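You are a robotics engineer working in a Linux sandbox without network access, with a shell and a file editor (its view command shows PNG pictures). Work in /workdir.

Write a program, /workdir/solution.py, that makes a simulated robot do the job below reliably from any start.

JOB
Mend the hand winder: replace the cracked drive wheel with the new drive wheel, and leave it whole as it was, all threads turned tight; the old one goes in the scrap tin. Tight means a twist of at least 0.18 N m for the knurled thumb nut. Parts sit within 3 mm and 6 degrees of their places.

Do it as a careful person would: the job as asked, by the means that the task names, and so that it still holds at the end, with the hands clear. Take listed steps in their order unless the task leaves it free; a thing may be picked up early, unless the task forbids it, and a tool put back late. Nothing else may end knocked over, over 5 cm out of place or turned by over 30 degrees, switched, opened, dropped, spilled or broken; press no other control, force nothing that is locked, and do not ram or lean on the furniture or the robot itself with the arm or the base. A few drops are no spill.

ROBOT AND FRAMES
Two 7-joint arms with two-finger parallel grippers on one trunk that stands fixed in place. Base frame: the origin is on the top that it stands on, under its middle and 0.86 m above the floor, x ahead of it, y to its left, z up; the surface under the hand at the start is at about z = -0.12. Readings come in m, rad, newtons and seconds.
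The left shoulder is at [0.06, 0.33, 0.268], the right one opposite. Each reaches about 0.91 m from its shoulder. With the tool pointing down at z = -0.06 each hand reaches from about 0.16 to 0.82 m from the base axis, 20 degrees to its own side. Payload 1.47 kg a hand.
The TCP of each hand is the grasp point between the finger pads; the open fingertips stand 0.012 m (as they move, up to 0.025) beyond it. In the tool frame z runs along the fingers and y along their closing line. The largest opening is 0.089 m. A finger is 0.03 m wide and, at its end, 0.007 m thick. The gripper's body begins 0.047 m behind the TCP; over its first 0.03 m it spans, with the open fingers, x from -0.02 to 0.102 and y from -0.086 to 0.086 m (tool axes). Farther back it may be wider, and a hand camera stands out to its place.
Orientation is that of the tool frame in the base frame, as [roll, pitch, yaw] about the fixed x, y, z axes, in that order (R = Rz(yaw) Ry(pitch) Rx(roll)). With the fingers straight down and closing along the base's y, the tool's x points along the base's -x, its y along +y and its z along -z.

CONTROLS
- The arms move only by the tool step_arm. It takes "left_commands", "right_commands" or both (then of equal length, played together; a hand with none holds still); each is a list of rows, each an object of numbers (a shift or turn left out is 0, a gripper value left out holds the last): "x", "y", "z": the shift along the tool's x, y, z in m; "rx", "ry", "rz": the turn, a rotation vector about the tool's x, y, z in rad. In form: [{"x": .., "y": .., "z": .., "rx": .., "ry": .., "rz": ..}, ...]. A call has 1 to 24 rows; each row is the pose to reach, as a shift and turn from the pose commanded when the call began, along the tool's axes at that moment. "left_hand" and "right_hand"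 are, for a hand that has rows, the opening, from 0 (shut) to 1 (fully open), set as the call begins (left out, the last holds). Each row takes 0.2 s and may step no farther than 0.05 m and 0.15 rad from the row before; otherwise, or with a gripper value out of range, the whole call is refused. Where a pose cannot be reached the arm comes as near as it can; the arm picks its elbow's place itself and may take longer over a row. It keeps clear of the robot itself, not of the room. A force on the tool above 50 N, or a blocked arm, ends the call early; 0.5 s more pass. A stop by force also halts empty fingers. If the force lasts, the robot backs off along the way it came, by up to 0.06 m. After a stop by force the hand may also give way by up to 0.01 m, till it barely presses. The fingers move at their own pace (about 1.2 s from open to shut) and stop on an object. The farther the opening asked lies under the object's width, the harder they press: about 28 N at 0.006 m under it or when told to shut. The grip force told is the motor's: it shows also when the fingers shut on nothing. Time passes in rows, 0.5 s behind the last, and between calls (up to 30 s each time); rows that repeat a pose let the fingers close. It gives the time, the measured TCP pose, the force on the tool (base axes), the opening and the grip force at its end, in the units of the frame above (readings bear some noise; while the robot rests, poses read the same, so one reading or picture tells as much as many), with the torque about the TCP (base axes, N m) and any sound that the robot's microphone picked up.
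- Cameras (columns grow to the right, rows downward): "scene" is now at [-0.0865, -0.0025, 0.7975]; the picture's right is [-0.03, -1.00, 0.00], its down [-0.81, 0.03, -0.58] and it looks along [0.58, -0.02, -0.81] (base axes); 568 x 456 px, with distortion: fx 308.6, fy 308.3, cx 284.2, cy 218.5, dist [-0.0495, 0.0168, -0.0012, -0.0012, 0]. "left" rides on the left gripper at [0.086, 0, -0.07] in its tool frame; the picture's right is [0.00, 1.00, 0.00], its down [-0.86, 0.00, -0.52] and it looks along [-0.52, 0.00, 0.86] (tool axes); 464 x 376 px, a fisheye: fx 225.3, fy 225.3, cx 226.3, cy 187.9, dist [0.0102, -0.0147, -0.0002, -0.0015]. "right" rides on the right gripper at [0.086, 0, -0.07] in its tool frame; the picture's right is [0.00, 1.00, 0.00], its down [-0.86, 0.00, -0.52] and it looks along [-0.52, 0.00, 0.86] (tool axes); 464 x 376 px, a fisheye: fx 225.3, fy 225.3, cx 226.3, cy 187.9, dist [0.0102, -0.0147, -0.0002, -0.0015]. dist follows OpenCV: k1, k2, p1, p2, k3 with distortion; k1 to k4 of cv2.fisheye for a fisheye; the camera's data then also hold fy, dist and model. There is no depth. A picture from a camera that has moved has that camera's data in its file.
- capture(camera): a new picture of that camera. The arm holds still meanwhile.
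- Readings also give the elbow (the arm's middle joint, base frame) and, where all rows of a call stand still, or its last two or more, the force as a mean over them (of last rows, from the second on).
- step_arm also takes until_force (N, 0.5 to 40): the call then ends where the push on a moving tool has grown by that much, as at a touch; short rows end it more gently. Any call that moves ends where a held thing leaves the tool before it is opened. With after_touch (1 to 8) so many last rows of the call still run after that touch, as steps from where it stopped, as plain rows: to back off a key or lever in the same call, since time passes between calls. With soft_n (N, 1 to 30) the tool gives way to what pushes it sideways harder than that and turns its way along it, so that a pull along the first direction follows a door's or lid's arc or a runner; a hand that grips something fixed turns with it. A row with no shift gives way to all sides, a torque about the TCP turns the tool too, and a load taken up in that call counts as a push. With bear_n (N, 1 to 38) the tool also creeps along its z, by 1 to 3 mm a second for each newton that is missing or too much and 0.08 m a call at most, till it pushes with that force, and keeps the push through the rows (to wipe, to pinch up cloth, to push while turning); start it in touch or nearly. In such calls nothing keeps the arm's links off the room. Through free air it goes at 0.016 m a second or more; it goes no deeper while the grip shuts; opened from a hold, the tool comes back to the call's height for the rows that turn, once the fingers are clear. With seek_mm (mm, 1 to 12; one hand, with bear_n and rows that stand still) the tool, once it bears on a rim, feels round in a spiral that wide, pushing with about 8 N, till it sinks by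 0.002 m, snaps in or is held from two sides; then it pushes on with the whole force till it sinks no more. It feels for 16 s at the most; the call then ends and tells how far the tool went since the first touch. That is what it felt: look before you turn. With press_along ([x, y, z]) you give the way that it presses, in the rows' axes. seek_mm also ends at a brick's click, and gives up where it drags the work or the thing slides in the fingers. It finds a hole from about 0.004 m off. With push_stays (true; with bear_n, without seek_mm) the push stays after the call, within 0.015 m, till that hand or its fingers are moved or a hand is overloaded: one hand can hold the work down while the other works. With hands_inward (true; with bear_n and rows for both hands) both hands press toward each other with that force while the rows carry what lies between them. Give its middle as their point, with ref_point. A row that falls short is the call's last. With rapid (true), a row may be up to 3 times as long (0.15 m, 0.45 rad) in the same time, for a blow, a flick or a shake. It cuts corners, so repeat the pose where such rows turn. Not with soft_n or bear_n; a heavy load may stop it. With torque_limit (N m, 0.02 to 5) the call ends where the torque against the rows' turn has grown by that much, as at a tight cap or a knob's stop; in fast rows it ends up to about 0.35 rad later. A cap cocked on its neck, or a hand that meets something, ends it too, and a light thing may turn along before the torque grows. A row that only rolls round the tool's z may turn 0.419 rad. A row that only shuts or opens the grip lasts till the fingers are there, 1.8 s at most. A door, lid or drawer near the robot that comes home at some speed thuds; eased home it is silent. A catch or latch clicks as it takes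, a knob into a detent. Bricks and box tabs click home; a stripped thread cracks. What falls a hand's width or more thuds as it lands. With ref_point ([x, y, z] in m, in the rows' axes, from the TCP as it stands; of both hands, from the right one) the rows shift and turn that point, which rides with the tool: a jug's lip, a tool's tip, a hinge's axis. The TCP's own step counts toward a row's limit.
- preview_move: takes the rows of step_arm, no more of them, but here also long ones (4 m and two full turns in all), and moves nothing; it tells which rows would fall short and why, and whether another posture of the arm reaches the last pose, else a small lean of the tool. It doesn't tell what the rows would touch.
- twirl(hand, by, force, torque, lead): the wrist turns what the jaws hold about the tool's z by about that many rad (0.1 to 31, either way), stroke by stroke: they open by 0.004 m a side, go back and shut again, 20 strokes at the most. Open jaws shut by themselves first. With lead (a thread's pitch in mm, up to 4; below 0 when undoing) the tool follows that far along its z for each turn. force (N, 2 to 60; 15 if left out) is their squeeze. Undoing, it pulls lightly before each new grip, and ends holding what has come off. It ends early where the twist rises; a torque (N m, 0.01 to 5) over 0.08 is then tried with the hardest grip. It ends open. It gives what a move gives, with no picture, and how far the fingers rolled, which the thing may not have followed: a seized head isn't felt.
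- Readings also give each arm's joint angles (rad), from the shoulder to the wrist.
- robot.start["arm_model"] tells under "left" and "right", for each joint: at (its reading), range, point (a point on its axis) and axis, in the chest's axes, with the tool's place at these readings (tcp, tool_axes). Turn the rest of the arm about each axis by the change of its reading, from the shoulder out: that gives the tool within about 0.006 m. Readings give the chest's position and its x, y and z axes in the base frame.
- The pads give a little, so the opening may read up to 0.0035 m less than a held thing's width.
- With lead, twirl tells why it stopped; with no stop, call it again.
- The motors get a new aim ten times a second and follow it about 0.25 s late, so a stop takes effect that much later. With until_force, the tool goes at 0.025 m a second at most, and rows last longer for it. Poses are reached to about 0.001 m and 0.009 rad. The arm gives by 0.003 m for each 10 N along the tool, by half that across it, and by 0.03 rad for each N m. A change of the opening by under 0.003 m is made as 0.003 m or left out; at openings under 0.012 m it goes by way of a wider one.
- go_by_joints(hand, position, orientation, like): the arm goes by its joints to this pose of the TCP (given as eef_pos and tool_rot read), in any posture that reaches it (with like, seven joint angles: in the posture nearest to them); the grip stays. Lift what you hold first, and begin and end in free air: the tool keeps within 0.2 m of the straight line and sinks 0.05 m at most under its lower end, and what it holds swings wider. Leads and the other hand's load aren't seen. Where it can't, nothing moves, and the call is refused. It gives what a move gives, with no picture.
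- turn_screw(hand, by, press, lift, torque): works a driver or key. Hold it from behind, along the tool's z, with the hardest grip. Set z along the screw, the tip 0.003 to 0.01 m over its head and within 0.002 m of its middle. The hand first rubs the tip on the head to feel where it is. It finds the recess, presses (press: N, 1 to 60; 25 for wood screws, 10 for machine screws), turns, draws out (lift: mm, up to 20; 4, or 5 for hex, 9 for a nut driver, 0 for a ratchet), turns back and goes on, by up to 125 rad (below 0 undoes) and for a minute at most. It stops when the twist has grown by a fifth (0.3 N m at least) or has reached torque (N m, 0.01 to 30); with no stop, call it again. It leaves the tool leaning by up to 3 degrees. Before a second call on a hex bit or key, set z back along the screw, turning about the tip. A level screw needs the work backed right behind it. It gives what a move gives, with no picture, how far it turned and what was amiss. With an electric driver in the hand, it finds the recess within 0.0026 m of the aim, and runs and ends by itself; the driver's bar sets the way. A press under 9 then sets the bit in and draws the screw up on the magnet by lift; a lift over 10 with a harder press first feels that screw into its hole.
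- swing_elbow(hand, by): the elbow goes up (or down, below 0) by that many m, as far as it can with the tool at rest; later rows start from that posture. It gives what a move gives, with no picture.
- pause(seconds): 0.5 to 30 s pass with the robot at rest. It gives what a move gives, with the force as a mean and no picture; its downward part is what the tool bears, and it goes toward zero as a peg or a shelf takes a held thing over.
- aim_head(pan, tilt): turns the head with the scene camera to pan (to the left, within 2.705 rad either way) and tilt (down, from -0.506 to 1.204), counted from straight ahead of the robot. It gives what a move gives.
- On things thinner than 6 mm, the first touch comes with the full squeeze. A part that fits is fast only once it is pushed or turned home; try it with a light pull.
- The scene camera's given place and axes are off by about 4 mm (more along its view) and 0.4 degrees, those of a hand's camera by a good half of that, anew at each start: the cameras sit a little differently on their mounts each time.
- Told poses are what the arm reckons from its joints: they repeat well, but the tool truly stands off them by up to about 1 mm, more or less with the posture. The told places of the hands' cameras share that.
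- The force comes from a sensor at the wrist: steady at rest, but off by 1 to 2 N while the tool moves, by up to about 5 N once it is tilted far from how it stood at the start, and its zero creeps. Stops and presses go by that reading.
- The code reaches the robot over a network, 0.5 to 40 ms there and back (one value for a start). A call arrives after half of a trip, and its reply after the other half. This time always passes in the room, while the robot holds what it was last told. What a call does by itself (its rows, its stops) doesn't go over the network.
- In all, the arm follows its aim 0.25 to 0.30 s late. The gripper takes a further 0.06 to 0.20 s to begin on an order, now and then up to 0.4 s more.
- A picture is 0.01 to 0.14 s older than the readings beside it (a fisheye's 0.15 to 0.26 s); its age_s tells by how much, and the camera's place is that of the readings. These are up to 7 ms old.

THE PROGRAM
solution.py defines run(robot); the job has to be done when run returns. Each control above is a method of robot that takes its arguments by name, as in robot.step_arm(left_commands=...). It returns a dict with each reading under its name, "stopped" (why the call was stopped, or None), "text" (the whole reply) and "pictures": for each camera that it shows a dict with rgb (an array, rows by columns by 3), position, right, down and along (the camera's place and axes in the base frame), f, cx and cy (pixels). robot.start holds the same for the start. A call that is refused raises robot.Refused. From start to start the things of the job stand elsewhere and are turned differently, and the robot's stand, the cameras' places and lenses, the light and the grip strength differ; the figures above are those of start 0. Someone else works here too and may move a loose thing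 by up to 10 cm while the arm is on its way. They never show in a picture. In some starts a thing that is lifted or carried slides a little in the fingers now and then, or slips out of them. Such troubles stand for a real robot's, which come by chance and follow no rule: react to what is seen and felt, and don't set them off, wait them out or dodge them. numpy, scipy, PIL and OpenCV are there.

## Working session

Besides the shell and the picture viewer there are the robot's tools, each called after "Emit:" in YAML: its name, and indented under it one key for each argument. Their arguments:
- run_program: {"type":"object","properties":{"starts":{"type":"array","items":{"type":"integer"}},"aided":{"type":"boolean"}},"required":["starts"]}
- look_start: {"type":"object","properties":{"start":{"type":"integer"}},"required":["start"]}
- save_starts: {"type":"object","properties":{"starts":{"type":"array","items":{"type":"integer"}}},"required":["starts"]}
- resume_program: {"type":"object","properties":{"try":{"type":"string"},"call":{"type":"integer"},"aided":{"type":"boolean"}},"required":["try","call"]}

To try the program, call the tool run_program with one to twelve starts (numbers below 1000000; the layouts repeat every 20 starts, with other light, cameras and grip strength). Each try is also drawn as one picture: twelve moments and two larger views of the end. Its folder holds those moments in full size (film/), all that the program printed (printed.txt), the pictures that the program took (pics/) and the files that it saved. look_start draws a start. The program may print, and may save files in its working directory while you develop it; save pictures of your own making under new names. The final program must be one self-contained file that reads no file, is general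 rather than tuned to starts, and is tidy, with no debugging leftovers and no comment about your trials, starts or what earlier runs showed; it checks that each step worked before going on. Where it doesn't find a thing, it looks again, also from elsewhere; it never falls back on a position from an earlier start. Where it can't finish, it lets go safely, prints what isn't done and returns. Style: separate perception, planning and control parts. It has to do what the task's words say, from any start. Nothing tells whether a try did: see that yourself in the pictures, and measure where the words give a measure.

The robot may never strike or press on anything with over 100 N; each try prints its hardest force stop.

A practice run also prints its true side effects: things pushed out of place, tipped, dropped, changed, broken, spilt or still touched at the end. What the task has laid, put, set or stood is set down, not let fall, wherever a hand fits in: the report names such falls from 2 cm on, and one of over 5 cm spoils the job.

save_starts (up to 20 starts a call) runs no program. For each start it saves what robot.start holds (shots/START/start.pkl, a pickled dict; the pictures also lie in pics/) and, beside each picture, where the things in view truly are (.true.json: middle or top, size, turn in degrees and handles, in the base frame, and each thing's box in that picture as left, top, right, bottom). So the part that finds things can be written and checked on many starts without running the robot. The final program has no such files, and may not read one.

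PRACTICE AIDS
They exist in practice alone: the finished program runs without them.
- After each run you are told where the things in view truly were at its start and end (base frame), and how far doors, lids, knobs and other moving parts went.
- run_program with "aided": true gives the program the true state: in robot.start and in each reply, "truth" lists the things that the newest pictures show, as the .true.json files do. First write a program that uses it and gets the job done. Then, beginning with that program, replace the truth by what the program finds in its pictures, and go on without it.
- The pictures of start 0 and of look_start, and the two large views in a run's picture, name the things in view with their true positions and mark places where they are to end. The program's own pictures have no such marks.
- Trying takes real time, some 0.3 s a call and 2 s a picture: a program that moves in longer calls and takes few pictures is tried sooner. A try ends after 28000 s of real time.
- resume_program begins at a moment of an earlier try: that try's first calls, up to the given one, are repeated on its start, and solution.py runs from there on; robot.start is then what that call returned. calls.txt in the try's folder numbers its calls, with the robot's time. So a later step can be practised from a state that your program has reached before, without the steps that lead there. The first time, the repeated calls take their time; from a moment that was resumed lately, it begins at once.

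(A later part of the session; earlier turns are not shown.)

```bash
cd /workdir; cat src/g_plan.py
```

```text
# ======================================================================================
# Planning
# ======================================================================================

FINGERS_DOWN = np.diag([1.0, -1.0, -1.0])
WRIST = 0.247          # from the TCP back to the wrist
ROOM_A_SIDE = 0.010    # between an open finger and the part


def hand_down(position, yaw, pitch=0.0):
    """A tool pose with its camera toward `yaw`; `pitch` lifts the camera's side."""
    return frame(position, turn(UP * yaw) @ FINGERS_DOWN @ turn([0, pitch, 0]))


def plumb(tool):
    return hand_down(tool[:3, 3], yaw_of(tool))


def opening(width):
    return width + 2 * ROOM_A_SIDE


def wrist_from(shoulder, tool):
    return tool[:3, 3] - WRIST * tool[:3, 2] - shoulder


def bearing(shoulder, tool):
    out = wrist_from(shoulder, tool)
    return np.arctan2(out[1], out[0])


def roll_at(shoulder, tool):
    """How far the hand's camera is turned from straight away from the shoulder."""
    return wrap(yaw_of(tool) - bearing(shoulder, tool))


def strain(shoulder, tool):
    """How awkward a tool pose is for the arm; infinite if it is out of reach."""
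    out = wrist_from(shoulder, tool)
    distance, roll = np.linalg.norm(out[:2]), abs(roll_at(shoulder, tool))
    stretch = np.hypot(distance - 0.076, out[2])
    if stretch > 0.635 or distance < 0.19 or roll > 2.6:
        return np.inf
    lean = np.arccos(np.clip(-tool[2, 2], -1, 1))
    return (4 * ramp(stretch, 0.56, 0.635) ** 2 + 4 * ramp(distance, 0.3, 0.19) ** 2
            + 0.6 * (roll / 2.6) ** 4 + 3 * lean)


@cache
def hand_points(gap):
    """Points all over the fingers, the hand's body and the wrist, in the tool's frame."""
    boxes = [(s.at, s.half, s.bottom, s.top, 0.006 if s.half[1] < 0.01 else 0.012)
             for s in finger_solids(gap)]
    boxes += [((0.041, 0), (0.061, 0.086), -0.1, -0.047, 0.014),
              ((0, 0), (0.05, 0.05), -0.29, -0.1, 0.025)]
    points = []
    for at, half, back, front, spacing in boxes:
        spans = [(at[0] - half[0], at[0] + half[0]), (at[1] - half[1], at[1] + half[1]), (back, front)]
        points += product(*(np.linspace(a, b, int((b - a) / spacing) + 2) for a, b in spans))
    return np.array(points)


def crowding(bench, obstacles, tool, gap):
    """How near the hand comes to things, or to what may stand beyond the board."""
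    points = hand_points(gap)
    hand, nearest = apply(tool, points), 1.0
    for body in obstacles:
        local = apply(inverse(body.pose), hand[hand[:, 2] < body.top + 0.005])
        for solid in body.solids:
            beside, above = np.maximum(solid.beside(local), 0), np.maximum(local[:, 2] - solid.top, 0)
            nearest = np.hypot(beside, 4 * above).min(initial=nearest)
    if nearest < 0.003:
        return np.inf
    leeway = 0.5 * (hand[:, 2] - bench.level) * (points[:, 2] <= -0.1)
    return 5 * ramp(nearest, 0.015, 0) ** 2 + 15 * max(np.max(bench.off_board(hand) - leeway), 0)


def grips(part):
    """Tool poses, in the part's frame, in which the fingers can take it."""
    reach = fingertip(part.width) - 0.01
    for yaw in circle(2 if part.solids is PLATE else 24):
        for pitch in (0, 0.2, 0.4, 0.6) if part.slim else (0,):
            pads = hand_down((0, 0, part.tips + 0.01), yaw, pitch)
            yield shifted(pads, -reach * pads[:3, 2])


def hand_cost(bench, shoulder, obstacles, tool, gap):
    cost = strain(shoulder, tool)
    return cost + crowding(bench, obstacles, tool, gap) if np.isfinite(cost) else cost


def seat_poses(bench, part, shoulder=None):
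    """The poses in which a part may go on; a held nut goes on with the wrist wound back."""
    seat = bench.winder @ part.seat
    poses = [seat] if part.keeps_turn else turned(seat, circle(24))
    if part.solids is NUT and shoulder is not None:
        return [pose for pose in poses if 2.0 < roll_at(shoulder, pose @ inverse(part.in_hand)) < 2.6]
    return poses


def tin_poses(bench):
    return turned(shifted(bench.tin, TIN[0].top * UP), circle(24))


def best_pose(bench, shoulder, part, grip, poses):
    """Of several poses for a held part, the easiest for the hand: (cost, pose)."""
    obstacles = bench.bodies(part)
    costs = [hand_cost(bench, shoulder, obstacles, pose @ grip, opening(part.width))
             + 0.1 * abs(np.sin(yaw_of(pose @ grip) - yaw_of(bench.winder))) for pose in poses]
    return min(costs), poses[int(np.argmin(costs))]


def best_grip(bench, shoulder, part, targets=()):
    """The easiest grip that suits a part where it is and at one of its targets: (cost, grip)."""
    options = sorted(((best_pose(bench, shoulder, part, grip, [part.pose])[0], k, grip)
                      for k, grip in enumerate(grips(part))), key=lambda option: option[:2])
    best = np.inf, None
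    for cost, _, grip in options:
        if cost < best[0]:
            cost += best_pose(bench, shoulder, part, grip, targets)[0] if targets else 0
            best = (cost, grip) if cost < best[0] else best
    return best


def free_spot(bench, shoulder, part, grip, stances, reserved=(), side=np.zeros(3)):
    """A pose on the board for a part held in this grip, in one of the stances; or None.

    With a `side`, it lies that way from the winder.
    """
    obstacles = bench.bodies(part) + list(reserved)
    places = apply(bench.board, lattice(BOARD_HALF[0], 0.02))
    places = places[(bench.off_board(places) < -0.03) & ((places - bench.winder[:3, 3]) @ side >= 0)]
    places[:, 2] = bench.level
    options = []
    for k, stance in enumerate(stances):
        points = apply(stance, part.corners[::2]) + places[:, None]
        room = np.min([body.beside(points) for body in obstacles], axis=(0, 2))
        inside = -bench.off_board(points).max(axis=1)
        for place, a, b in zip(places, room, inside):
            if a > 0.02 and b > 0.012:
                pose = shifted(stance, place)
                cost = (4 * ramp(a, 0.055, 0.02) ** 2 + ramp(b, 0.04, 0.012) + 0.2 * (k > 0)
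                        + 2 * apart(pose, bench.winder))
                options.append((cost + strain(shoulder, pose @ grip), cost, pose))
    best = np.inf, None
    for least, cost, pose in sorted(options, key=lambda option: option[0]):
        if least < best[0]:
            cost += hand_cost(bench, shoulder, obstacles, pose @ grip, opening(part.width))
            best = (cost, pose) if cost < best[0] else best
    return best[1]


def parking_spot(bench, shoulder, part):
    """A free spot for a held part that leaves room for the long plate, while that is still on."""
    stances = turned(upright((0, 0, 0), yaw_of(bench.winder)), circle(4))
    plate, reserved = bench.parts["plate"], []
    if plate.seated and not bench.parts["new"].seated:
        grip = min(grips(plate), key=lambda grip: strain(shoulder, plate.pose @ grip))
        reserved = [free_spot(bench, shoulder, plate, grip, stances)]
    return free_spot(bench, shoulder, part, inverse(part.in_hand), stances,
                     [Body(PLATE, pose) for pose in reserved if pose is not None])


# How the hand may lean to stand a part up, as pitch and sideways tilt, and what each lean costs.
LEANS = [*product(np.linspace(-0.42, 1.2, 28), [0]), *product((0, 0.2, 0.4), (-0.5, -0.25, 0.25, 0.5))]
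LEAN_AXES = np.array([FINGERS_DOWN @ turn([0, pitch, 0]) @ turn([tilt, 0, 0]) for pitch, tilt in LEANS])
LEAN_COSTS = np.array([4.5 * max(pitch - 0.6, 0) ** 2 + 0.1 * abs(pitch) + 2 * abs(tilt)
                       for pitch, tilt in LEANS])


def righting_costs(grip):
    """The cost of each of the hand's leans, with how far from upright it leaves a part held so."""
    askew = np.arccos(np.clip(LEAN_AXES[:, 2] @ grip[2, :3], -1, 1))
    toppling = ramp(askew, 0.4, 0.56)
    return LEAN_COSTS + 6 * askew ** 2 + 4 * toppling


def righting_spot(bench, shoulder, part):
    """Where to let go of a part that is held askew: the hand leans over its end of the board."""
    grip = inverse(part.in_hand)
    own_end = bench.board[:3, 0] * np.sign(bench.board[1, 0] * shoulder[1])
    for k in np.argsort(righting_costs(grip)):
        far_over = LEANS[k][0] > 0.5
        stances = [frame(axes=turn(yaw * UP) @ LEAN_AXES[k]) @ part.in_hand
                   for yaw in np.arctan2(-own_end[1], -own_end[0]) + circle(1 if far_over else 4)]
        stances = [shifted(pose, -apply(pose, part.corners)[:, 2].min() * UP) for pose in stances]
        spot = free_spot(bench, shoulder, part, grip, stances, side=own_end * far_over)
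        if spot is not None:
            return spot
    return None


def pinches(part):
    """Where the fingers can pinch a part, in its frame: (middle, closing line, width)."""
    length = max(s.top for s in part.solids if s.at == (0, 0))
    if part.solids is PLATE:
        along, across, _ = np.eye(3)
        up = part.pose[2, :3]
        level = unit(np.cross(up, along))
        ways = [(0, across, part.width), (-0.014 * across, UP, length), (0.014 * across, UP, length),
                (-abs(up[1]) * part.width / 2 * up, level, np.abs(level) @ [0, part.width, length])]
        return [(part.middle + x * along + off, side * line, width)
                for x in np.linspace(-0.075, 0.075, 11) for off, line, width in ways for side in (-1, 1)]
    return [*[(part.middle, [np.cos(a), np.sin(a), 0], part.width) for a in circle(24)],
            *[(UP * length / 2, UP * way, length) for way in (-1, 1)]]


def repeat_cost(part, tool):
    """The cost of trying a tool pose that is like those that have missed the part before."""
    unlike = [np.linalg.norm(tool[:3, 3] - pose[:3, 3])
              + 0.02 * np.linalg.norm(tool[:3, :3] - pose[:3, :3]) for pose in part.missed]
    return 4 * ramp(np.array(unlike), 0.02, 0.005).sum()


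def rescue_grips(part):
    """Ways of taking a part that lies anyhow: (cost, tool pose, width, opening)."""
    for middle, line, width in pinches(part):
        point, line = apply(part.pose, middle), part.pose[:3, :3] @ line
        if abs(line[2]) > 0.72:
            continue
        down = unit(line[2] * line - UP)
        for pitch, aside, depth in product(np.linspace(-0.42, 0.42, 7), (0, -0.005, 0.005, -0.01, 0.01),
                                           (0.011, 0.006, 0.002, -0.001)):
            axes = np.column_stack([np.cross(line, down), line, down]) @ turn([0, pitch, 0])
            tool = frame(point - axes @ [aside, 0, fingertip(width) - depth], axes)
            grip = inverse(part.pose) @ tool
            overlap = depth + abs(grip[2, 2]) * min(part.trunk.top - part.middle[2], 0.012)
            if overlap > 0.0035:
                cost = (2 * ramp(overlap, 0.009, 0.003) + 40 * abs(aside) + 20 * abs(middle[0])
                        + righting_costs(grip).min() + repeat_cost(part, tool))
                yield cost, tool, width, width + 0.016
                yield cost + 0.75, tool, width, width + 0.006


def best_rescue(bench, shoulder, part):
    """The best of the rescue grips for which the hand has room: (cost, (tool pose, width, opening))."""
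    obstacles, itself = bench.bodies(part), Body(part.solids, part.pose)
    best = np.inf, None
    for cost, tool, width, gap in sorted(rescue_grips(part), key=lambda option: option[0]):
        if cost + strain(shoulder, tool) < best[0]:
            hand = apply(tool, hand_points(width + 0.008))
            room = itself.distance(hand).min()
            if room > 0 and np.all(hand[:, 2] > bench.floor(hand)):
                cost += 3 * ramp(room, 0.003, 0) + hand_cost(bench, shoulder, obstacles, tool, gap)
                best = (cost, (tool, width, gap)) if cost < best[0] else best
    return best


def best_push(bench, shoulder, part):
    """How to push a part that is too hemmed in for a grip: (cost, (tool pose behind it, shift))."""
    obstacles, itself = bench.bodies(part), Body(part.solids, part.pose)
    points, middle = apply(part.pose, part.skin), apply(part.pose, part.middle)

    def hindrance(shift):
        swept = points + np.linspace(0.25, 1, 4)[:, None, None] * shift
        bump = max(0, *(-body.distance(swept).min() for body in obstacles))
        room = np.min([body.beside(swept[-1]) for body in obstacles], axis=0)
        beyond = max(0, bench.off_board(swept[-1]).max() + 0.01)
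        return 30 * ramp(bump, 0.001, 0.004) + 20 * np.mean(ramp(room, 0.05, 0)) + 200 * beyond

    options = []
    for angle in yaw_of(part.pose) + circle(16):
        way, across, _ = turn(angle * UP).T
        cost, length = min((hindrance(length * way), length) for length in (0.03, 0.06, 0.09))
        for aside, lead, side in product((0, -0.014, 0.014), (0.016, 0.024), (-1, 1)):
            lane = points[np.abs((points - middle) @ across - aside) < 0.015]
            along = (lane - middle) @ way
            height = lane[along < along.min() + 0.004, 2].min() + 0.002 + fingertip(0)
            behind = middle + aside * across + (along.min() - lead) * way
            tool = hand_down([*behind[:2], height], angle + side * np.pi / 2)
            shift = (lead - 0.008 + length) * way
            if itself.distance(apply(tool, hand_points(0))).min() > 0.003:
                effort = max(hand_cost(bench, shoulder, obstacles, shifted(tool, t * shift), 0)
                             for t in (0, 0.5, 1))
                effort += 50 * abs(aside) + repeat_cost(part, tool)
                options.append((cost + effort, (tool, shift)))
    return min([(np.inf, None), *options], key=lambda option: option[0])


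def insertion_trials(part):
    """Shifts and turns off the seen place of a seat, in tool axes, in the order to try them."""
    shifts = [(0, 0), (-1.3, 0), (1.3, 0), (0, -1.3), (0, 1.3),
              (-1.5, -1.5), (1.5, 1.5), (-1.5, 1.5), (1.5, -1.5)]    # mm
    trials = [np.array([x, y, 0, 0, 0, 0]) * 0.001 for x, y in shifts]
    if part.solids is PLATE:
        trials[3:3] = [np.array([0, 0, 0, 0, 0, yaw]) for yaw in (0.012, -0.012)]
    return trials


def crank_presses(crank):
    """Tool poses with the shut fingertips on the crank's hub, a little away from its knob."""
    return [crank.pose @ hand_down((-0.005, 0, CRANK[1].top + fingertip(0)), yaw) for yaw in circle(2)]


def safe_height(bench, tool, held=None):
    """The TCP's height at which the hand, and what it holds, passes over all things."""
    below = -np.min(hand_points(0.04) @ tool[2, :3])
    if held is not None:
        foot = apply(tool @ held.in_hand, held.corners)[:, 2].min()
        below = max(below, tool[2, 3] - foot)
    return max(body.top for body in bench.bodies(held)) + 0.012 + below


def turning_place(bench, start, end):
    """A place on the board, between two poses, over which the hand can swing round."""
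    middle = apply(inverse(bench.board), (start[:3, 3] + end[:3, 3]) / 2)
    return apply(bench.board, [*np.clip(middle[:2], 0.12 - BOARD_HALF, BOARD_HALF - 0.12), 0])


def carried_to(shoulder, tool, place):
    """The tool's pose at another place, with the wrist rolled and bent as before."""
    moved = frame(place, tool[:3, :3])
    return turned(moved, [bearing(shoulder, moved) - bearing(shoulder, tool)])[0]


def straight(start, end, step, swing):
    """Rows from one pose to another; `swing` tells which way round the vertical they turn."""
    rest = rotvec(start[:3, :3].T @ turn(-swing * UP) @ end[:3, :3])
    shift = end[:3, 3] - start[:3, 3]
    count = int(max(np.linalg.norm(shift) / step, (abs(swing) + np.linalg.norm(rest)) / 0.14)) + 1
    return [frame(start[:3, 3] + shift * t, turn(swing * t * UP) @ start[:3, :3] @ turn(rest * t))
            for t in np.arange(1, count + 1) / count]
```

```bash
cd /workdir; cat src/i_job.py
```

```text
# ======================================================================================
# The job
# ======================================================================================

CRUISE = 0.36          # above the board; clears the leaflet that stands beside it
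LEAD = 0.001 / (2 * np.pi)    # how far a nut rises for each rad that it is undone
ON_THREAD = 0.006      # how far above its seat a nut comes off its thread
HOME = 0.003           # a part that is seen higher than this above its seat is not home
PATIENCE = 8           # how many attempts a step gets
TIGHT = 0.28           # the twist aimed at, with a margin over the 0.18 N m asked


def at_height(pose, z, way=UP):
    return shifted(pose, way * (z - pose[2, 3]) / way[2])


class Job:
    def __init__(self, robot):
        self.robot, self.bench = robot, Bench()
        readings = dict(robot.start)
        self.arms = [Arm(robot, readings, side) for side in ("left", "right")]
        self.arm = None    # the one at work; the other rests aside
        self.cruise = max(arm.pose[2, 3] for arm in self.arms) + 0.1

    def steps(self):
        """The steps of the job in their order, each as its words and its action."""
        core, crank, nut_a, nut_b, plate, old, new = self.bench.parts.values()
        return [("find the winder and the things beside it", self.survey),
                *[(f"take off the {part.name}", partial(self.take_off, part))
                  for part in (core, crank, nut_a, nut_b, plate)],
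                (f"put the {old.name} in the scrap tin", partial(self.scrap, old)),
                *[(f"put on the {part.name}", partial(self.put_on, part))
                  for part in (new, plate, nut_a, nut_b, crank, core)]]

    # ---- getting about

    def rest(self, arm):
        """Lift an arm and draw it aside, out of the head's view of the board."""
        if arm is self.arm and self.bench.board is not None:
            place = turning_place(self.bench, arm.pose, frame(arm.shoulder))
            self.go_over(hand_down(place, bearing(arm.shoulder, hand_down(place, 0))))
        arm.move(at_height(arm.pose, self.cruise), gap=FULL_GAP)
        aside = arm.shoulder + [0.3, 0.15 * np.sign(arm.shoulder[1]), 0]
        arm.move(at_height(hand_down(aside, 0), self.cruise))
        arm.raise_elbow()
        self.arm = None

    def use(self, arm):
        """Bring an arm in over the board, and the other one out of its way."""
        if arm is not self.arm:
            if self.arm:
                self.rest(self.arm)
            place = turning_place(self.bench, arm.pose, arm.pose)
            tool = hand_down(place, bearing(arm.shoulder, hand_down(place, 0)))
            arm.move(at_height(tool, self.cruise))
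            self.arm = arm
            arm.raise_elbow()
            self.go_over(tool)
        if arm.mount is None:
            self.calibrate()

    def go_over(self, tool, way=UP, gap=None):
        """Bring the hand, passing over all things, to where it can come down to a pose."""
        arm, ends = self.arm, [self.arm.pose, tool]
        swings = abs(roll_at(arm.shoulder, tool) - arm.roll) > 0.6
        passed = ends + [plumb(pose) for pose in ends if swings]
        height = max(tool[2, 3], *(safe_height(self.bench, pose, arm.held) for pose in passed))
        if arm.pose[2, 3] < height - 0.003:
            arm.move(at_height(arm.pose, height))
        if swings:
            place = [*turning_place(self.bench, *ends)[:2], height]
            for pose in ends:
                arm.move(carried_to(arm.shoulder, plumb(pose), place))
        arm.move(at_height(tool, height, way), gap=gap)
        arm.raise_elbow()

    def rise(self):
        arm = self.arm
        arm.move(at_height(arm.pose, max(arm.pose[2, 3], safe_height(self.bench, arm.pose, arm.held))))

    def choose_arm(self, plan):
        """Bring in the arm for whose shoulder `plan` gives the least cost; gives its grip, or None."""
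        plans = {arm: plan(arm.shoulder) for arm in self.arms}
        arm = min(plans, key=lambda arm: plans[arm][0] + 0.6 * (arm is not self.arm))
        _, grip = plans[arm]
        if grip is not None:
            self.use(arm)
        return grip

    def nearest_arm(self, pose):
        return min(self.arms, key=lambda arm: apart(frame(arm.shoulder), pose) - 0.1 * (arm is self.arm))

    # ---- looking

    def head_view(self, at=None):
        if at is not None:
            way = at - self.robot.start["pictures"]["scene"]["position"]
            self.robot.aim_head(pan=float(np.arctan2(way[1], way[0])),
                                tilt=float(min(np.arctan2(-way[2], np.hypot(*way[:2])), 1.2)))
        return View(self.robot.capture(camera="scene")["pictures"]["scene"])

    def survey(self):
        """Find the winder, the board that it stands on, the tin and the new wheel."""
        bench = self.bench
        for arm in self.arms:
            self.rest(arm)
        if not any(bench.spot_winder(self.head_view(np.array([x, y, 0])))
                   for x, y in ((0.45, 0), (0.4, 0.35), (0.4, -0.35), (0.75, 0))):
            raise Trouble("the winder is not in sight")
        overview = self.head_view(bench.winder[:3, 3])
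        self.cruise = bench.level + CRUISE
        arm = self.arm = self.nearest_arm(bench.winder)
        self.touch_winder()
        bench.align(overview)
        for name, found_in in (("board", bench.spot_board), ("tin", bench.spot_tin)):
            if not (found_in([overview]) or found_in(self.look_from_above())):
                raise Trouble(f"the {name} is not in sight")
        bench.spot_wheel(overview, bench.parts["new"])
        self.use(arm)
        self.tidy()

    def touch_winder(self):
        """Find the winder from near by, and its exact height by a touch on the core."""
        arm, bench = self.arm, self.bench
        core = bench.parts["core"]
        yaw = min(yaw_of(bench.winder) + circle(2),
                  key=lambda yaw: strain(arm.shoulder, hand_down(bench.winder[:3, 3], yaw)))
        arm.move(at_height(hand_down(bench.winder[:3, 3], yaw), self.cruise))
        arm.raise_elbow()
        for height in (0.25, 0.18):
            arm.move(hand_down(bench.winder[:3, 3] + height * UP, yaw))
            if not bench.range_winder(arm.look()):
                raise Trouble("the hand's camera does not show the winder")
        touch = hand_down(core.pose[:3, 3] + (core.corners[:, 2].max() + fingertip(0)) * UP, yaw)
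        arm.move(shifted(touch, 0.03 * UP))
        arm.shut()
        if not arm.feel(shifted(touch, -0.015 * UP), 2.5):
            raise Trouble("the winder is not where it was seen")
        bench.move_winder(shifted(bench.winder, (arm.pose[2, 3] - touch[2, 3]) * UP))
        self.cruise = bench.level + CRUISE
        arm.move(shifted(arm.pose, 0.02 * UP))

    def look_round(self, at):
        """Pictures from four sides of the board about a pose."""
        arm = self.arm
        place = turning_place(self.bench, at, at)
        out = (place - arm.shoulder) * [1, 1, 0]
        place += LOOKING * UP - unit(out) * max(np.linalg.norm(out) - 0.66, 0)
        self.go_over(hand_down(place, np.arctan2(out[1], out[0])), gap=None if arm.held else FULL_GAP)
        return arm.look_all_ways()

    def look_from_above(self):
        """Pictures from four sides of the whole board, from high over the winder."""
        self.arm.move(at_height(self.arm.pose, self.cruise), gap=FULL_GAP)
        return self.arm.look_all_ways()

    def calibrate(self):
        """Measure how the camera sits on the hand, by looking at the winder from all sides."""
        mount = np.zeros(6)
        if not self.bench.fit_winder(self.look_round(self.bench.winder), mount):
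            raise Trouble("the hand's camera does not show the winder")
        self.arm.mount = mount

    def find(self, part):
        """Look at a part that the hand stands over; gives how far it stands above its seat."""
        bench, view = self.bench, self.arm.look()
        if not part.seated:
            if not bench.see_part(view, part):
                part.state = State.LOST
                raise Trouble(f"the {part.name} is not where it was")
            return None
        if not bench.see_winder(view):
            raise Trouble("the winder is not where it was")
        return bench.height_over_seat(view, part)

    # ---- handling

    def take(self, part, targets=()):
        """Grip a part where it is and lift it clear."""
        for _ in range(4):
            grip = self.choose_arm(lambda shoulder: best_grip(self.bench, shoulder, part, targets))
            if grip is None:
                if not part.seated:
                    part.state = State.FALLEN
                raise Trouble(f"no hand can take the {part.name} where it is")
            expected = part.pose
            self.go_over(expected @ grip, expected[:3, 2], opening(part.width))
            raised = self.find(part)
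            if np.abs(apply(part.pose, part.corners) - apply(expected, part.corners)).max() < 0.012:
                break
        else:
            raise Trouble(f"the {part.name} does not stay in one place")
        if raised is not None and raised > HOME:
            part.pose = shifted(part.pose, raised * UP)
        arm, axis = self.arm, part.pose[:3, 2]
        tool = part.pose @ grip
        arm.move(at_height(tool, arm.pose[2, 3], axis))
        if arm.feel(shifted(tool, 0.006 * axis)) or arm.feel(tool):
            raise Trouble(f"the fingers met something on their way to the {part.name}")
        arm.shut_on(part)
        part.in_hand = inverse(arm.pose) @ part.pose
        part.in_hand[1, 3] = 0
        if part.seated and part.solids is NUT:
            self.unscrew(part)
        self.bench.see_grip(arm.look(), part)
        self.lift(part, (part.rim + 0.003) * axis)

    def lift(self, part, by):
        """Draw a gripped part gently off what it sits on."""
        arm = self.arm
        start, arm.held = arm.pose, part
        if arm.feel(shifted(start, by), part.pull) or arm.load > 8:
            arm.feel(start)
            arm.held = None
            raise Trouble(f"the {part.name} does not come free")
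        part.state = State.LOOSE

    def check_grip(self, view):
        part = self.arm.held
        if not self.bench.see_slide(view, part):
            raise Trouble(f"the {part.name} has shifted in the fingers")

    def let_go(self):
        self.arm.open(opening(self.arm.gap))
        self.rise()

    def set_down(self, pose):
        """Lower the held part, which is right above a pose, till it stands there."""
        arm, part = self.arm, self.arm.held
        tool = pose @ inverse(part.in_hand)
        touched = arm.feel(shifted(tool, 0.005 * UP)) or arm.feel(shifted(tool, -0.006 * UP), 3)
        if part.pose[2, 3] > pose[2, 3] + 0.004:
            self.check_grip(arm.look())
        if not touched or part.pose[2, 3] > pose[2, 3] + 0.004:
            raise Trouble(f"the {part.name} did not come to stand where it should")
        part.pose = at_height(part.pose, pose[2, 3])
        self.let_go()

    def park(self):
        """Stand the held part on a free place of the board."""
        arm, bench, part = self.arm, self.bench, self.arm.held
        spot = parking_spot(bench, arm.shoulder, part)
        if spot is None:
            raise Trouble(f"there is no room for the {part.name}")
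        self.go_over(spot @ inverse(part.in_hand))
        self.check_grip(arm.look())
        self.set_down(spot)
        self.find(part)

    def take_off(self, part):
        """Take a part off the winder and stand it on the board."""
        if part.seated:
            self.take(part)
            self.park()

    def peek(self, targets, see):
        """Hold the part beside its target so that both show; gives the target as seen."""
        arm, part = self.arm, self.arm.held
        aside = frame((0, 0.045, 0) if part.solids is PLATE else (-0.04, 0, 0))
        for _ in range(4):
            poses = targets()
            cost, expected = best_pose(self.bench, arm.shoulder, part, inverse(part.in_hand), poses)
            if not np.isfinite(cost):
                raise Trouble(f"the hand cannot bring the {part.name} to its place")
            self.go_over(expected @ inverse(part.in_hand) @ aside)
            view = arm.look()
            self.check_grip(view)
            if not see(view):
                raise Trouble(f"the place of the {part.name} is not in sight")
            target = min(targets(), key=lambda pose: abs(wrap(yaw_of(pose) - yaw_of(expected))))
            if apart(target, expected) < 0.012 and abs(wrap(yaw_of(target) - yaw_of(expected))) < 0.15:
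                self.go_over(target @ inverse(part.in_hand))
                return target
        raise Trouble(f"the place of the {part.name} keeps moving")

    def scrap(self, part):
        """Stand a part in the scrap tin."""
        bench = self.bench
        if part.state is not State.SCRAPPED:
            self.take(part, tin_poses(bench))
            self.set_down(self.peek(lambda: tin_poses(bench), bench.see_tin))
            if not bench.see_in_tin(self.arm.look(), part):
                part.state = State.LOST
                raise Trouble(f"the {part.name} is not seen in the tin")
            part.state = State.SCRAPPED

    def put_on(self, part):
        """Fit a part to the winder; one that a failed attempt left on it comes off first."""
        bench = self.bench
        self.take_off(part)
        self.take(part, seat_poses(bench, part))
        seat = self.peek(lambda: seat_poses(bench, part, self.arm.shoulder), bench.see_winder)
        snaps = self.arm.snaps
        self.insert(part, seat)
        part.seat = inverse(bench.winder) @ seat
        part.state = State.SEATED
        if part.solids is NUT:
            self.screw_on(part)
        self.let_go()
        if part.solids is CRANK:
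            self.press_home(part)
            if self.arm.snaps == snaps:
                raise Trouble(f"the {part.name} did not snap home")
        raised = self.find(part)
        if raised is None or raised > HOME:
            raise Trouble(f"the {part.name} is not seen to sit on its place")

    def insert(self, part, seat):
        """Lower a held part over its shaft or studs, feeling round if it meets their tops."""
        arm = self.arm
        nut = part.solids is NUT
        home = ON_THREAD + 0.0015 if nut else 0.0025
        for miss in insertion_trials(part):
            tool = nudged(seat, miss, arm.pose) @ inverse(part.in_hand)
            for over in (0.008, 0.0045, 0.0015):
                arm.feel(shifted(tool, (part.rim + over) * UP))
            arm.feel(shifted(tool, -0.005 * UP), 3 if nut else 9)
            height = part.pose[2, 3] - seat[2, 3]
            if height < home:
                return
            if nut and height < part.rim + 0.003:    # the stud's top, as it was felt
                home = max(home, height - 0.0024)
            arm.feel(shifted(tool, (part.rim + 0.008) * UP), 15)
            self.check_grip(arm.look())
        raise Trouble(f"the {part.name} does not go on")

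    def press_home(self, crank):
        """Push on the crank's hub with shut fingers."""
        arm = self.arm
        tool = min(crank_presses(crank), key=lambda tool: abs(roll_at(arm.shoulder, tool) - arm.roll))
        self.go_over(tool)
        arm.shut()
        arm.feel(shifted(tool, 0.005 * UP))
        arm.feel(shifted(tool, -0.016 * UP), 30)
        arm.feel(shifted(tool, 0.02 * UP), 10)
        self.go_over(tool, gap=FULL_GAP)

    # ---- the thumb nuts

    def nut_height(self, nut):
        """How far above its seat the hand is set to hold a nut."""
        return (self.arm.pose @ nut.in_hand - self.bench.winder @ nut.seat)[2, 3]

    def stroke(self, roll, **options):
        """Turn a gripped nut till the wrist has this roll, following its thread."""
        angle = roll - self.arm.roll
        return self.arm.spin(angle, LEAD * angle, **options)

    def regrip(self, nut, roll):
        """Let go of a nut on its stud, roll the wrist back and take the nut again."""
        arm, height = self.arm, self.nut_height(nut)
        arm.open(nut.width + 0.008)
        arm.spin(roll - arm.roll, np.clip(height, 0, ON_THREAD) - height)
        arm.shut_on(nut)

    def unscrew(self, nut):
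        """Undo a gripped nut till a light pull shows that it is off its thread."""
        arm = self.arm
        for _ in range(14):
            self.stroke(FULL_ROLL)
            if self.nut_height(nut) > ON_THREAD - 0.0008:
                if not arm.move(shifted(arm.pose, 0.004 * UP), 0.001, until_force=3):
                    return
            self.regrip(nut, -FULL_ROLL)
        raise Trouble(f"the {nut.name} does not come off")

    def screw_on(self, nut):
        """Run a nut that is held on its stud down the thread, and tighten it."""
        arm = self.arm
        arm.step([(0, 0, 0.001, 0, 0, 0)])
        for _ in range(14):
            if self.stroke(-FULL_ROLL, torque_limit=0.08) and arm.tighten(TIGHT):
                return
            self.regrip(nut, FULL_ROLL)
        raise Trouble(f"the {nut.name} does not get tight")

    # ---- when something has gone wrong

    def recover(self):
        """Get the hand free, see what lies where, and stand up whatever has fallen."""
        if self.arm and self.bench.tin is not None:
            self.free_hand()
            self.check_round(self.arm, self.arm.pose)
            if self.arm.held:
                self.stand_up()
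            self.tidy()

    def free_hand(self):
        arm = self.arm
        if arm.held is None or arm.held.seated:
            arm.open(arm.gap + 0.015)
        self.rise()

    def check_round(self, arm, at):
        self.use(arm)
        self.bench.see_round(self.look_round(at), arm.held)

    def tidy(self):
        """Stand up all fallen parts, the uppermost first."""
        for _ in range(8):
            self.search_board()
            fallen = self.bench.parts_in(State.FALLEN)
            if not fallen:
                return
            self.rescue(max(fallen, key=lambda part: Body(part.solids, part.pose).top))
        raise Trouble("the fallen parts cannot be stood up")

    def search_board(self):
        """Look round over the board, the nearest stretch first, till no part is lost."""
        places = [self.bench.board @ frame((x, 0, 0)) for x in (-0.2, 0, 0.2)]
        places.sort(key=lambda place: apart(place, self.arm.pose))
        while lost := self.bench.parts_in(State.LOST):
            if not places:
                raise Trouble(f"the {lost[0].name} is not in sight")
            place = places.pop(0)
            self.check_round(self.nearest_arm(place), place)

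    def rescue(self, part):
        """Pick up a fallen part as it lies, and stand it up."""
        grip = self.choose_arm(lambda shoulder: best_rescue(self.bench, shoulder, part))
        if grip is None:
            self.push(part)
            return
        arm, (tool, width, gap) = self.arm, grip
        part.missed += (tool,)
        self.go_over(tool, -tool[:3, 2], gap)
        touched = arm.feel(shifted(tool, -0.006 * tool[:3, 2])) or arm.feel(tool)
        if touched and arm.pose[2, 3] > tool[2, 3] + 0.003:
            raise Trouble(f"the fingers met something on their way to the {part.name}")
        arm.shut_on(part, width)
        part.in_hand = inverse(arm.pose) @ part.pose
        self.lift(part, 0.03 * UP)
        part.missed = ()
        self.stand_up()

    def push(self, part):
        """Push a part with shut fingers to where there is room for a grip."""
        plan = self.choose_arm(lambda shoulder: best_push(self.bench, shoulder, part))
        if plan is None:
            raise Trouble(f"no hand can get at the {part.name} as it lies")
        arm, (tool, shift) = self.arm, plan
        part.missed += (tool,)
        self.go_over(tool)
        arm.shut()
        if not (arm.feel(shifted(tool, 0.006 * UP)) or arm.feel(tool)):
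            arm.feel(shifted(tool, shift), 4)
            arm.feel(shifted(arm.pose, -0.008 * unit(shift)))
        self.rise()
        self.look_again(part)

    def look_again(self, part):
        part.state = State.LOST
        self.check_round(self.arm, part.pose)

    def put_aside(self):
        """Set the held part on the board, as nearly upright as the hand can turn it."""
        arm, part = self.arm, self.arm.held
        spot = righting_spot(self.bench, arm.shoulder, part)
        if spot is None:
            raise Trouble(f"there is no room for the {part.name}")
        tool = spot @ inverse(part.in_hand)
        self.go_over(tool)
        if not arm.feel(shifted(tool, 0.008 * UP)):
            arm.feel(shifted(tool, -0.02 * UP), 3)
        self.let_go()

    def stand_up(self):
        part = self.arm.held
        self.put_aside()
        self.look_again(part)

    def withdraw(self):
        """End with empty hands, clear of the work."""
        if self.arm:
            self.free_hand()
            if self.arm.held:
                self.put_aside()
            self.rest(self.arm)


def run(robot):
    """Work through the steps, putting things right and trying again after each failure."""
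    job = Job(robot)
    steps, failures = job.steps(), 0
    while steps and failures < PATIENCE:
        what, action = steps[0]
        try:
            if failures:
                job.recover()
            action()
            steps, failures = steps[1:], 0
        except Exception as trouble:    # of any kind: the job must not stop with a part in the air
            print(f"Could not {what} at this attempt: {trouble}")
            failures += 1
    try:
        job.withdraw()
    except Exception as trouble:
        print(f"The hand could not be cleared: {trouble}")
    print("Not done: " + "; ".join(what for what, _ in steps) if steps else "The winder is mended.")
```

```bash
cd /workdir; cat t40.py; cat t38.py; cat t39.py; cat rl.py; cat exp14.py; cat exp13.py; cat src/y_debug.py; cat build.sh; ps aux | grep python | head
```

```text
# hunts replayed with the old and new scoring: real lost parts, and phantoms
import sys
exec(open('rl.py').read())
np.set_printoptions(suppress=True,precision=3,linewidth=200)
new_hunt=hunt; exec(open('src_bak7/e_find.py').read()); old_hunt=hunt
TN={'core':('winding core',.031),'crank':('hand crank',.019),'plate':('bridge plate',.004),'old':('cracked drive wheel',.026),'new':('drive wheel',.026)}
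jobs=[]
for run in sorted(sum((glob.glob('runs/'+g) for g in sys.argv[2:]),[])):
    try: L=list(LOG(run[5:]).values())
    except Exception: continue
    R=[k for k,e in enumerate(L) if 'check_round' in e['where'] and 'calibrate' not in e['where']]
    for i in range(0,len(R)-3,4):
        es=[L[k] for k in R[i:i+4]]
        if 'state' not in es[0]['bench']['parts']['core'] or R[i+3]+1>=len(L): continue
        for k,p in es[0]['bench']['parts'].items():
            if p['state']=='LOST': jobs.append((run,es,k,L[R[i+3]+1]['bench']['parts'][k]))
for run,es,k,after in jobs[int(sys.argv[1])::2]:
    b=state(es[0]); V=[view(e) for e in es]; b.fit_winder(V); p=b.parts[k]
    n,h=TN.get(k,('knurled thumb nut',.008)); T=[t['centre'] for e in es for t in truth(e,n)]
    r=[f(V,p,b.bodies(p),b.floor,b.near_board) for f in (old_hunt,new_hunt)]
    err=[round(min([np.linalg.norm(apply(x[1],[0,0,h])-t) for t in T],default=-.001)*1e3) for x in r]
    print(run[5:].replace('start',''),es[0]['name'],k,after['state'][:2],f"{r[0][0]:.2f} {r[1][0]:.2f}",err,round(np.linalg.norm((r[0][1]-r[1][1])[:3,3])*1e3),flush=True)
import sys,json
exec(open('rl.py').read())
np.set_printoptions(suppress=True,precision=3,linewidth=200)
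L=list(LOG('039_start113').values())
e=[e for e in L if e['bench']['parts']['nut_a']['state']=='SEATED' and e['bench']['parts']['new']['state']=='SEATED'][0]
def bench():
    b=state(e); P=b.parts; P['nut_b'].state=State.LOST; P['core'].pose=upright([.265,-.096,b.level]); P['crank'].pose=upright([.204,.064,b.level],0.0)
    P['old'].pose=upright([.409,-.15,b.level+.004]); return b
def pic(f):
    j=json.load(open(f[:-3]+'json')); j['rgb']=cv2.imread(f)[...,::-1]; side=f.split('_')[-1][:-4]
    cam=e['bench']['camera'][side]; v=View(j,camera_pose(j)@inverse(cam),cam,0.0888); m=e['bench']['mount'][side]
    return v if m is None else v.remount(m)
fs=sorted(glob.glob('runs/038_start113/pics/*.png'))[-92:]
if __name__=='__main__':
  for i in range(0,92,4)[int(sys.argv[1])::2]:
    V=[pic(f) for f in fs[i:i+4]]; b=bench(); p=b.parts['nut_b']; p.pose=upright([.36,.3,.1])
    out=fs[i].split('/')[-1],V[0].tool[:3,3]
    if V[0].tool[1,3]>0.05 and i in (0,4,8,28,64,80,84,88):
        s,pose=hunt(V,p,b.bodies(p),b.floor,b.near_board); out+=round(s,2),apply(pose,p.middle),pose[:3,2]
    print(i,*out,flush=True)
import sys
__name__='x'; exec(open('t38.py').read())
b=bench(); V=[pic(f) for f in fs[16:20]]; m=np.zeros(6); print(b.fit_winder(V,m),m,e['bench']['mount']); e['bench']['mount']['right']=m
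for i in [int(a) for a in sys.argv[1:]]:
    V=[pic(f) for f in fs[i:i+4]]; b=bench(); p=b.parts['nut_b']; p.pose=upright([.36,.3,.1]); b.fit_winder(V)
    s,pose=hunt(V,p,b.bodies(p),b.floor,b.near_board); print(i,round(s,2),apply(pose,p.middle),pose[:3,2],flush=True)
# helpers to replay logged pictures with the current source
import pickle,glob,time,numpy as np,cv2
for f in sorted(glob.glob('/workdir/src/[a-x]_*.py')): exec(open(f).read())
def LOG(run): return {e['name']:e for e in pickle.load(open(f'/workdir/runs/{run}/log.pkl','rb'))}
def state(e):
    b=Bench(); s=e['bench']; b.winder,b.board,b.tin=s['winder'],s['board'],s['tin']
    for k,p in b.parts.items():
        for a,v in s['parts'][k].items():
            if a=='seated': p.state=State.SEATED if v else State.LOST if s['parts'][k]['pose'] is None else State.LOOSE
            elif a=='state': p.state=State[v]
            else: setattr(p,a,v)
    return b
CAM0=inverse(frame([0.4501,0.107,0.1999],FINGERS_DOWN@turn([0,0,np.pi])))@camera_pose(pickle.load(open('/workdir/shots/0/start.pkl','rb'))['pictures']['left'])
def view(e,mount=True):
    if e['cam']=='scene': return View(e['pic'])
    tool=frame(e['p'],e['R']); cam=e['bench'].get('camera',{}).get(e['cam'],CAM0)
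    v=View(e['pic'],tool,cam,e['gap']); m=e['bench']['mount'][e['cam']]
    return v.remount(m) if mount and m is not None else v
def paint(v,bodies,k=2,crop=None):
    im=cv2.resize(v.rgb.astype(np.uint8),None,fx=k,fy=k,interpolation=cv2.INTER_CUBIC)
    for i,b in enumerate(bodies):
        p,n,o=outline_seen(v,b,[x for x in bodies if x is not b])
        for x,y in v.project(apply(b.pose,p)): cv2.circle(im,(int((x+.5)*k),int((y+.5)*k)),1,[(0,255,0),(255,0,255),(0,255,255),(255,255,0)][i%4],-1)
    if crop: x,y,w=crop; im=im[y*k:(y+w*3//4)*k,x*k:(x+w)*k]
    return im
def save(ims,c=2,w=700):
    ims=[cv2.resize(i,(w,w*3//4),interpolation=cv2.INTER_AREA) for i in ims]
    while len(ims)%c: ims.append(np.zeros_like(ims[0]))
    cv2.imwrite('/workdir/v/a.png',np.vstack([np.hstack(ims[i:i+c]) for i in range(0,len(ims),c)])[...,::-1])
def mm(v): return np.round(np.asarray(v)*1e3,1).tolist()
def truth(e,name): return [t for t in e['truth'] or [] if t['name']==name and 'size' in t and 'centre' in t]

# practice only: carry on from a logged moment
def _run(robot):
    here = [robot.start['left_eef_pos'], robot.start['right_eef_pos'], robot.start['time']]
    run, e = min(((r, e) for r in RUNS for e in _pk.load(open(f'/workdir/runs/{r}/log.pkl', 'rb')) if e['cam'] != 'scene' and e['time'] <= here[2] + 0.01),
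                 key=lambda x: here[2] - x[1]['time'] + 100 * np.linalg.norm(x[1]['p'] - robot.start[x[1]['cam'] + '_eef_pos']))
    print(run, e['name'])
    first = _pk.load(open(f"/workdir/shots/{int(run.split('start')[1]) % 20}/start.pkl", 'rb'))
    robot.start = {**first, **robot.start, 'pictures': first['pictures']}
    _S['last'] = robot.start
    job = Job(robot); b = job.bench; s = e['bench']
    b.winder, b.board, b.tin = s['winder'], s['board'], s['tin']
    for k, p in b.parts.items():
        for a, v in s['parts'][k].items(): setattr(p, a, State[v] if a == 'state' else v)
    for arm in job.arms: arm.mount, arm.camera = s['mount'][arm.side], s['camera'][arm.side]
    job.arm = [a for a in job.arms if a.side == e['cam']][0]; job.cruise = b.level + CRUISE
    for _ in range(6):
        try:
            job.recover(); break
        except Trouble as t: print(t)
    print({k: p.state.name for k, p in b.parts.items()})
RUNS = ['021_start%d' % s for s in (33, 21, 29, 34, 22)]

# practice only: open the fingers in mid-carry, to exercise the recovery
_step = Arm.step
_D = {}
def _inj(s, rows, gap=None, **o):
    part = s.held; j = _S['job']
    if 'rng' not in _D:
        _D['rng'] = rng = np.random.default_rng(int(abs(j.robot.start['right_eef_pos'][0]) * 1e4) + SEED)
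        _D['todo'] = [(k, rng.random() < 0.5 or k == 'new') for k in map(str, rng.choice(KEYS, COUNT, replace=False))]
        _D['todo'] = [(k, on and k != 'old') for k, on in _D['todo']]
        _p('PLAN', _D['todo'])
    where = [x.name for x in _tb.extract_stack()]
    if part and not o and gap is None and len(rows) >= 2 and 'recover' not in where and np.linalg.norm(s.pose[:2, :3] @ rows[-1][:3]) > 0.04:
        key = [(k, 'put_on' in where) for k, p in j.bench.parts.items() if p is part][0]
        if key in _D['todo']:
            _D['todo'].remove(key)
            _step(s, rows[:_D['rng'].integers(1, len(rows) + 1)])
            _p('DROP', key, _mm(apply(inverse(j.bench.winder), part.pose[:3, 3])))
            s.held = None; _step(s, [np.zeros(6)], part.width + 0.025); s.held = part
            return _step(s, [np.zeros(6)], 0)
    return _step(s, rows, gap, **o)
Arm.step = _inj
SEED, COUNT, KEYS = 1, 4, ['core', 'crank', 'nut_a', 'nut_b', 'plate', 'old', 'new']


# ---- dev only
import pickle as _pk, time as _time, traceback as _tb
_LOG = []; _F = open('steps.txt', 'w'); _S = {'n': 0, 't': 0, 'truth': {}}
def _p(*a):
    if a[0] in ('DROP', 'end'): print(f"[{_S['n']}]", *a[:2])
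    print('##', f"@{_S['n']}", *a, file=_F, flush=True)
def _mm(v): return np.round(np.asarray(v) * 1e3, 1).tolist()
class _Proxy:
    def __init__(s, r): s._r = r; s.start = r.start; s.Refused = r.Refused
    def __getattr__(s, name):
        f = getattr(s._r, name)
        def g(**kw):
            r = f(**kw); _S['n'] += 1; _S['t'] = r.get('time', _S['t'])
            h = 'left' if 'left_commands' in kw else 'right' if 'right_commands' in kw else kw.get('hand', _S.get('h', 'left')); _S['h'] = h
            if name == 'capture':
                new = {}
                for t in r.get('truth', []):
                    if 'centre' in t and 'size' in t: new.setdefault(t['name'], []).append(t)
                _S['truth'].update(new)
                c = kw['camera']; R = _S.get('last', {})
                e = dict(name=f"{_S['n']}", cam=c, pic=r['pictures'][c], truth=r.get('truth'), time=_S['t'], where=[x.name for x in _tb.extract_stack()[-5:-1]])
                if c != 'scene': e.update(p=np.array(R[c + '_eef_pos']), R=Rotation.from_euler('xyz', R[c + '_tool_rot']).as_matrix(), gap=R[c + '_finger_gap'])
                j = _S.get('job')
                if j:
                    b = j.bench; e['bench'] = dict(winder=b.winder, board=b.board, tin=b.tin, parts={k: {a: getattr(p, a) for a in ('seat', 'pose', 'in_hand', 'looks')} | {'state': p.state.name} for k, p in b.parts.items()}, mount={a.side: a.mount for a in j.arms}, camera={a.side: a.camera for a in j.arms}, held=[k for k, p in b.parts.items() if j.arm and p is j.arm.held])
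                _LOG.append(e); print(_S['n'], 'capture', c, e['where'], file=_F)
                return r
            _S['last'] = r
            rows = kw.get(h + '_commands', [])
            ex = ' | '.join(l for l in r['text'].split('\n') if not l.startswith(('time', 'left_', 'right_', 'chest', 'head pan', 'left joints allow', 'right joints allow', 'stops so far')))
            o = {k: (round(v, 3) if isinstance(v, float) else v) for k, v in kw.items() if 'commands' not in k}
            print(_S['n'], f"{r['time']:.1f}", name, h[0], len(rows), [round(v, 4) for v in rows[-1].values()] if rows else '', o, '->', r[h + '_eef_pos'], r[h + '_tool_rot'], 'q7', r[h + '_joint angles'][6], 'el', r[h + '_elbow'], 'F', r[h + '_contact_force'], 'T', r[h + '_wrist_torque'], 'gap', r[h + '_finger_gap'], ex.replace('the force on the tool changed by as much as was asked', 'TOUCH').replace("the commanded pose now lies on the row's line", ''), file=_F, flush=True)
            if ex and ('asked' not in ex or 'heard' in ex) and name == 'step_arm' and 'pop' not in ex: _p('TEXT', ex[:60])
            return r
        return g
_TN = {'winding core': ('winding core', 0.031), 'hand crank': ('hand crank', 0.019), 'bridge plate': ('bridge plate', 0.004), 'cracked drive wheel': ('cracked drive wheel', 0.026), 'new drive wheel': ('drive wheel', 0.026)}
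def _err(part, pose):
    n, h = _TN.get(part.name, ('knurled thumb nut', 0.008)); ts = _S['truth'].get(n)
    if not ts or pose is None: return ''
    c = apply(pose, [0, 0, h]); t = min(ts, key=lambda t: np.linalg.norm(c - t['centre']))
    return f"err {_mm(c - t['centre'])} yaw {np.degrees(yaw_of(pose)):.1f}/{t['yaw']} tilt {np.degrees(lean_of(pose)):.0f}/{t['tilt']}"
def _hook(cls, name, after):
    f = getattr(cls, name)
    def g(s, *a, **k):
        t = _time.process_time(); r = f(s, *a, **k); x = after(s, r, *a)
        if x is not None: print('##', name, x, f'cpu {_time.process_time() - t:.1f}', file=_F, flush=True)
        return r
    setattr(cls, name, g)
def _werr(b):
    t = _S['truth'].get('winder base')
    return f"{_mm(b.winder[:3, 3])} {np.degrees(yaw_of(b.winder)):.2f} " + (f"err {_mm(b.winder[:2, 3] - t[0]['centre'][:2])} {t[0]['yaw']}" if t else '')
_hook(Bench, 'see_winder', lambda b, r, v: (r, _werr(b)))
_hook(Bench, 'range_winder', lambda b, r, v: (r, _werr(b)))
_hook(Bench, 'fit_winder', lambda b, r, v, m=None: (r, None if m is None else _mm(m), _werr(b)))
_hook(Bench, 'note_found', lambda b, r, p, pose: _p('FOUND', p.name, p.state.name, _mm(apply(inverse(b.winder), pose[:3, 3])), _err(p, pose)))
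_hunt = hunt
def hunt(views, part, *a):
    r = _hunt(views, part, *a)
    print('## hunt', part.name, round(float(r[0]), 2), _mm(r[1][:3, 3]), _err(part, r[1]), file=_F, flush=True)
    return r
_spot = spot
def spot(views, solids, *a):
    r = _spot(views, solids, *a)
    print('## spot', 'board' if solids is BOARD else 'tin' if solids is TIN_EDGES else 'wheel', len(views), round(float(r[0]), 2), _mm(r[1][:3, 3]), file=_F, flush=True)
    return r
_hook(Bench, 'see_tin', lambda b, r, *v: (r, _mm(b.tin[:2, 3])))
_hook(Bench, 'see_part', lambda b, r, v, p: (r, p.name, _mm(p.pose[:3, 3]), _err(p, p.pose)))
_hook(Bench, 'height_over_seat', lambda b, r, v, p: (p.name, None if r is None else _mm(r)))
_hook(Bench, 'see_held', lambda b, r, v, p, g, sl, *_: (p.name, None if r is None else (_mm((r - g)[:3, 3]), _mm(rotvec(r[:3, :3] @ g[:3, :3].T))), _err(p, None if r is None else v.tool @ r)))
_hook(Bench, 'see_slide', lambda b, r, v, p: (r, p.name, _err(p, v.tool @ p.in_hand)))
_init = Job.__init__
def _i(s, r): _init(s, r); _S['job'] = s
Job.__init__ = _i
for _n in ('take_off', 'scrap', 'put_on', 'insert', 'recover', 'rescue', 'put_aside', 'push'):
    def _w(f, n):
        def g(s, *a):
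            x = (n, a[0].name if a else '')
            _p(*x) if n in ('recover', 'rescue') else print('##', *x, file=_F)
            return f(s, *a)
        return g
    setattr(Job, _n, _w(getattr(Job, _n), _n))
_tinit = Trouble.__init__
class _Halt(BaseException): pass
def _ti(s, m):
    _tinit(s, m); _p('TROUBLE', m[:80]); j = _S.get('job')
    if j and j.arm and not _S.get('busy'):
        _S['busy'] = True
        j.robot.capture(camera='scene'); j.robot.capture(camera=j.arm.side)
        _S['busy'] = False
Trouble.__init__ = _ti
_run = run
def run(robot):
    try: _run(_Proxy(robot))
    except _Halt: pass
    finally:
        _p('end'); _pk.dump(_LOG, open('log.pkl', 'wb')); _F.close()
#!/bin/bash
cd /workdir
if [ "$1" = final ]; then cat src/[a-x]_*.py > solution.py; else cat src/[a-y]_*.py > solution.py; fi
python -m pyflakes solution.py 2>/dev/null | head; python -c "import ast;ast.parse(open('solution.py').read())"; wc -l solution.py
agent     9530  0.0  0.0   7696  3236 ?        S    04:29   0:00 timeout 3000 python t40.py 0 02[1-9]* 03[0-5]* 039*
agent     9531  0.0  0.0   7696  3308 ?        S    04:29   0:00 timeout 3000 python t40.py 1 02[1-9]* 03[0-5]* 039*
agent     9762  0.0  0.0   4320  2684 ?        S    04:39   0:00 grep python
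```

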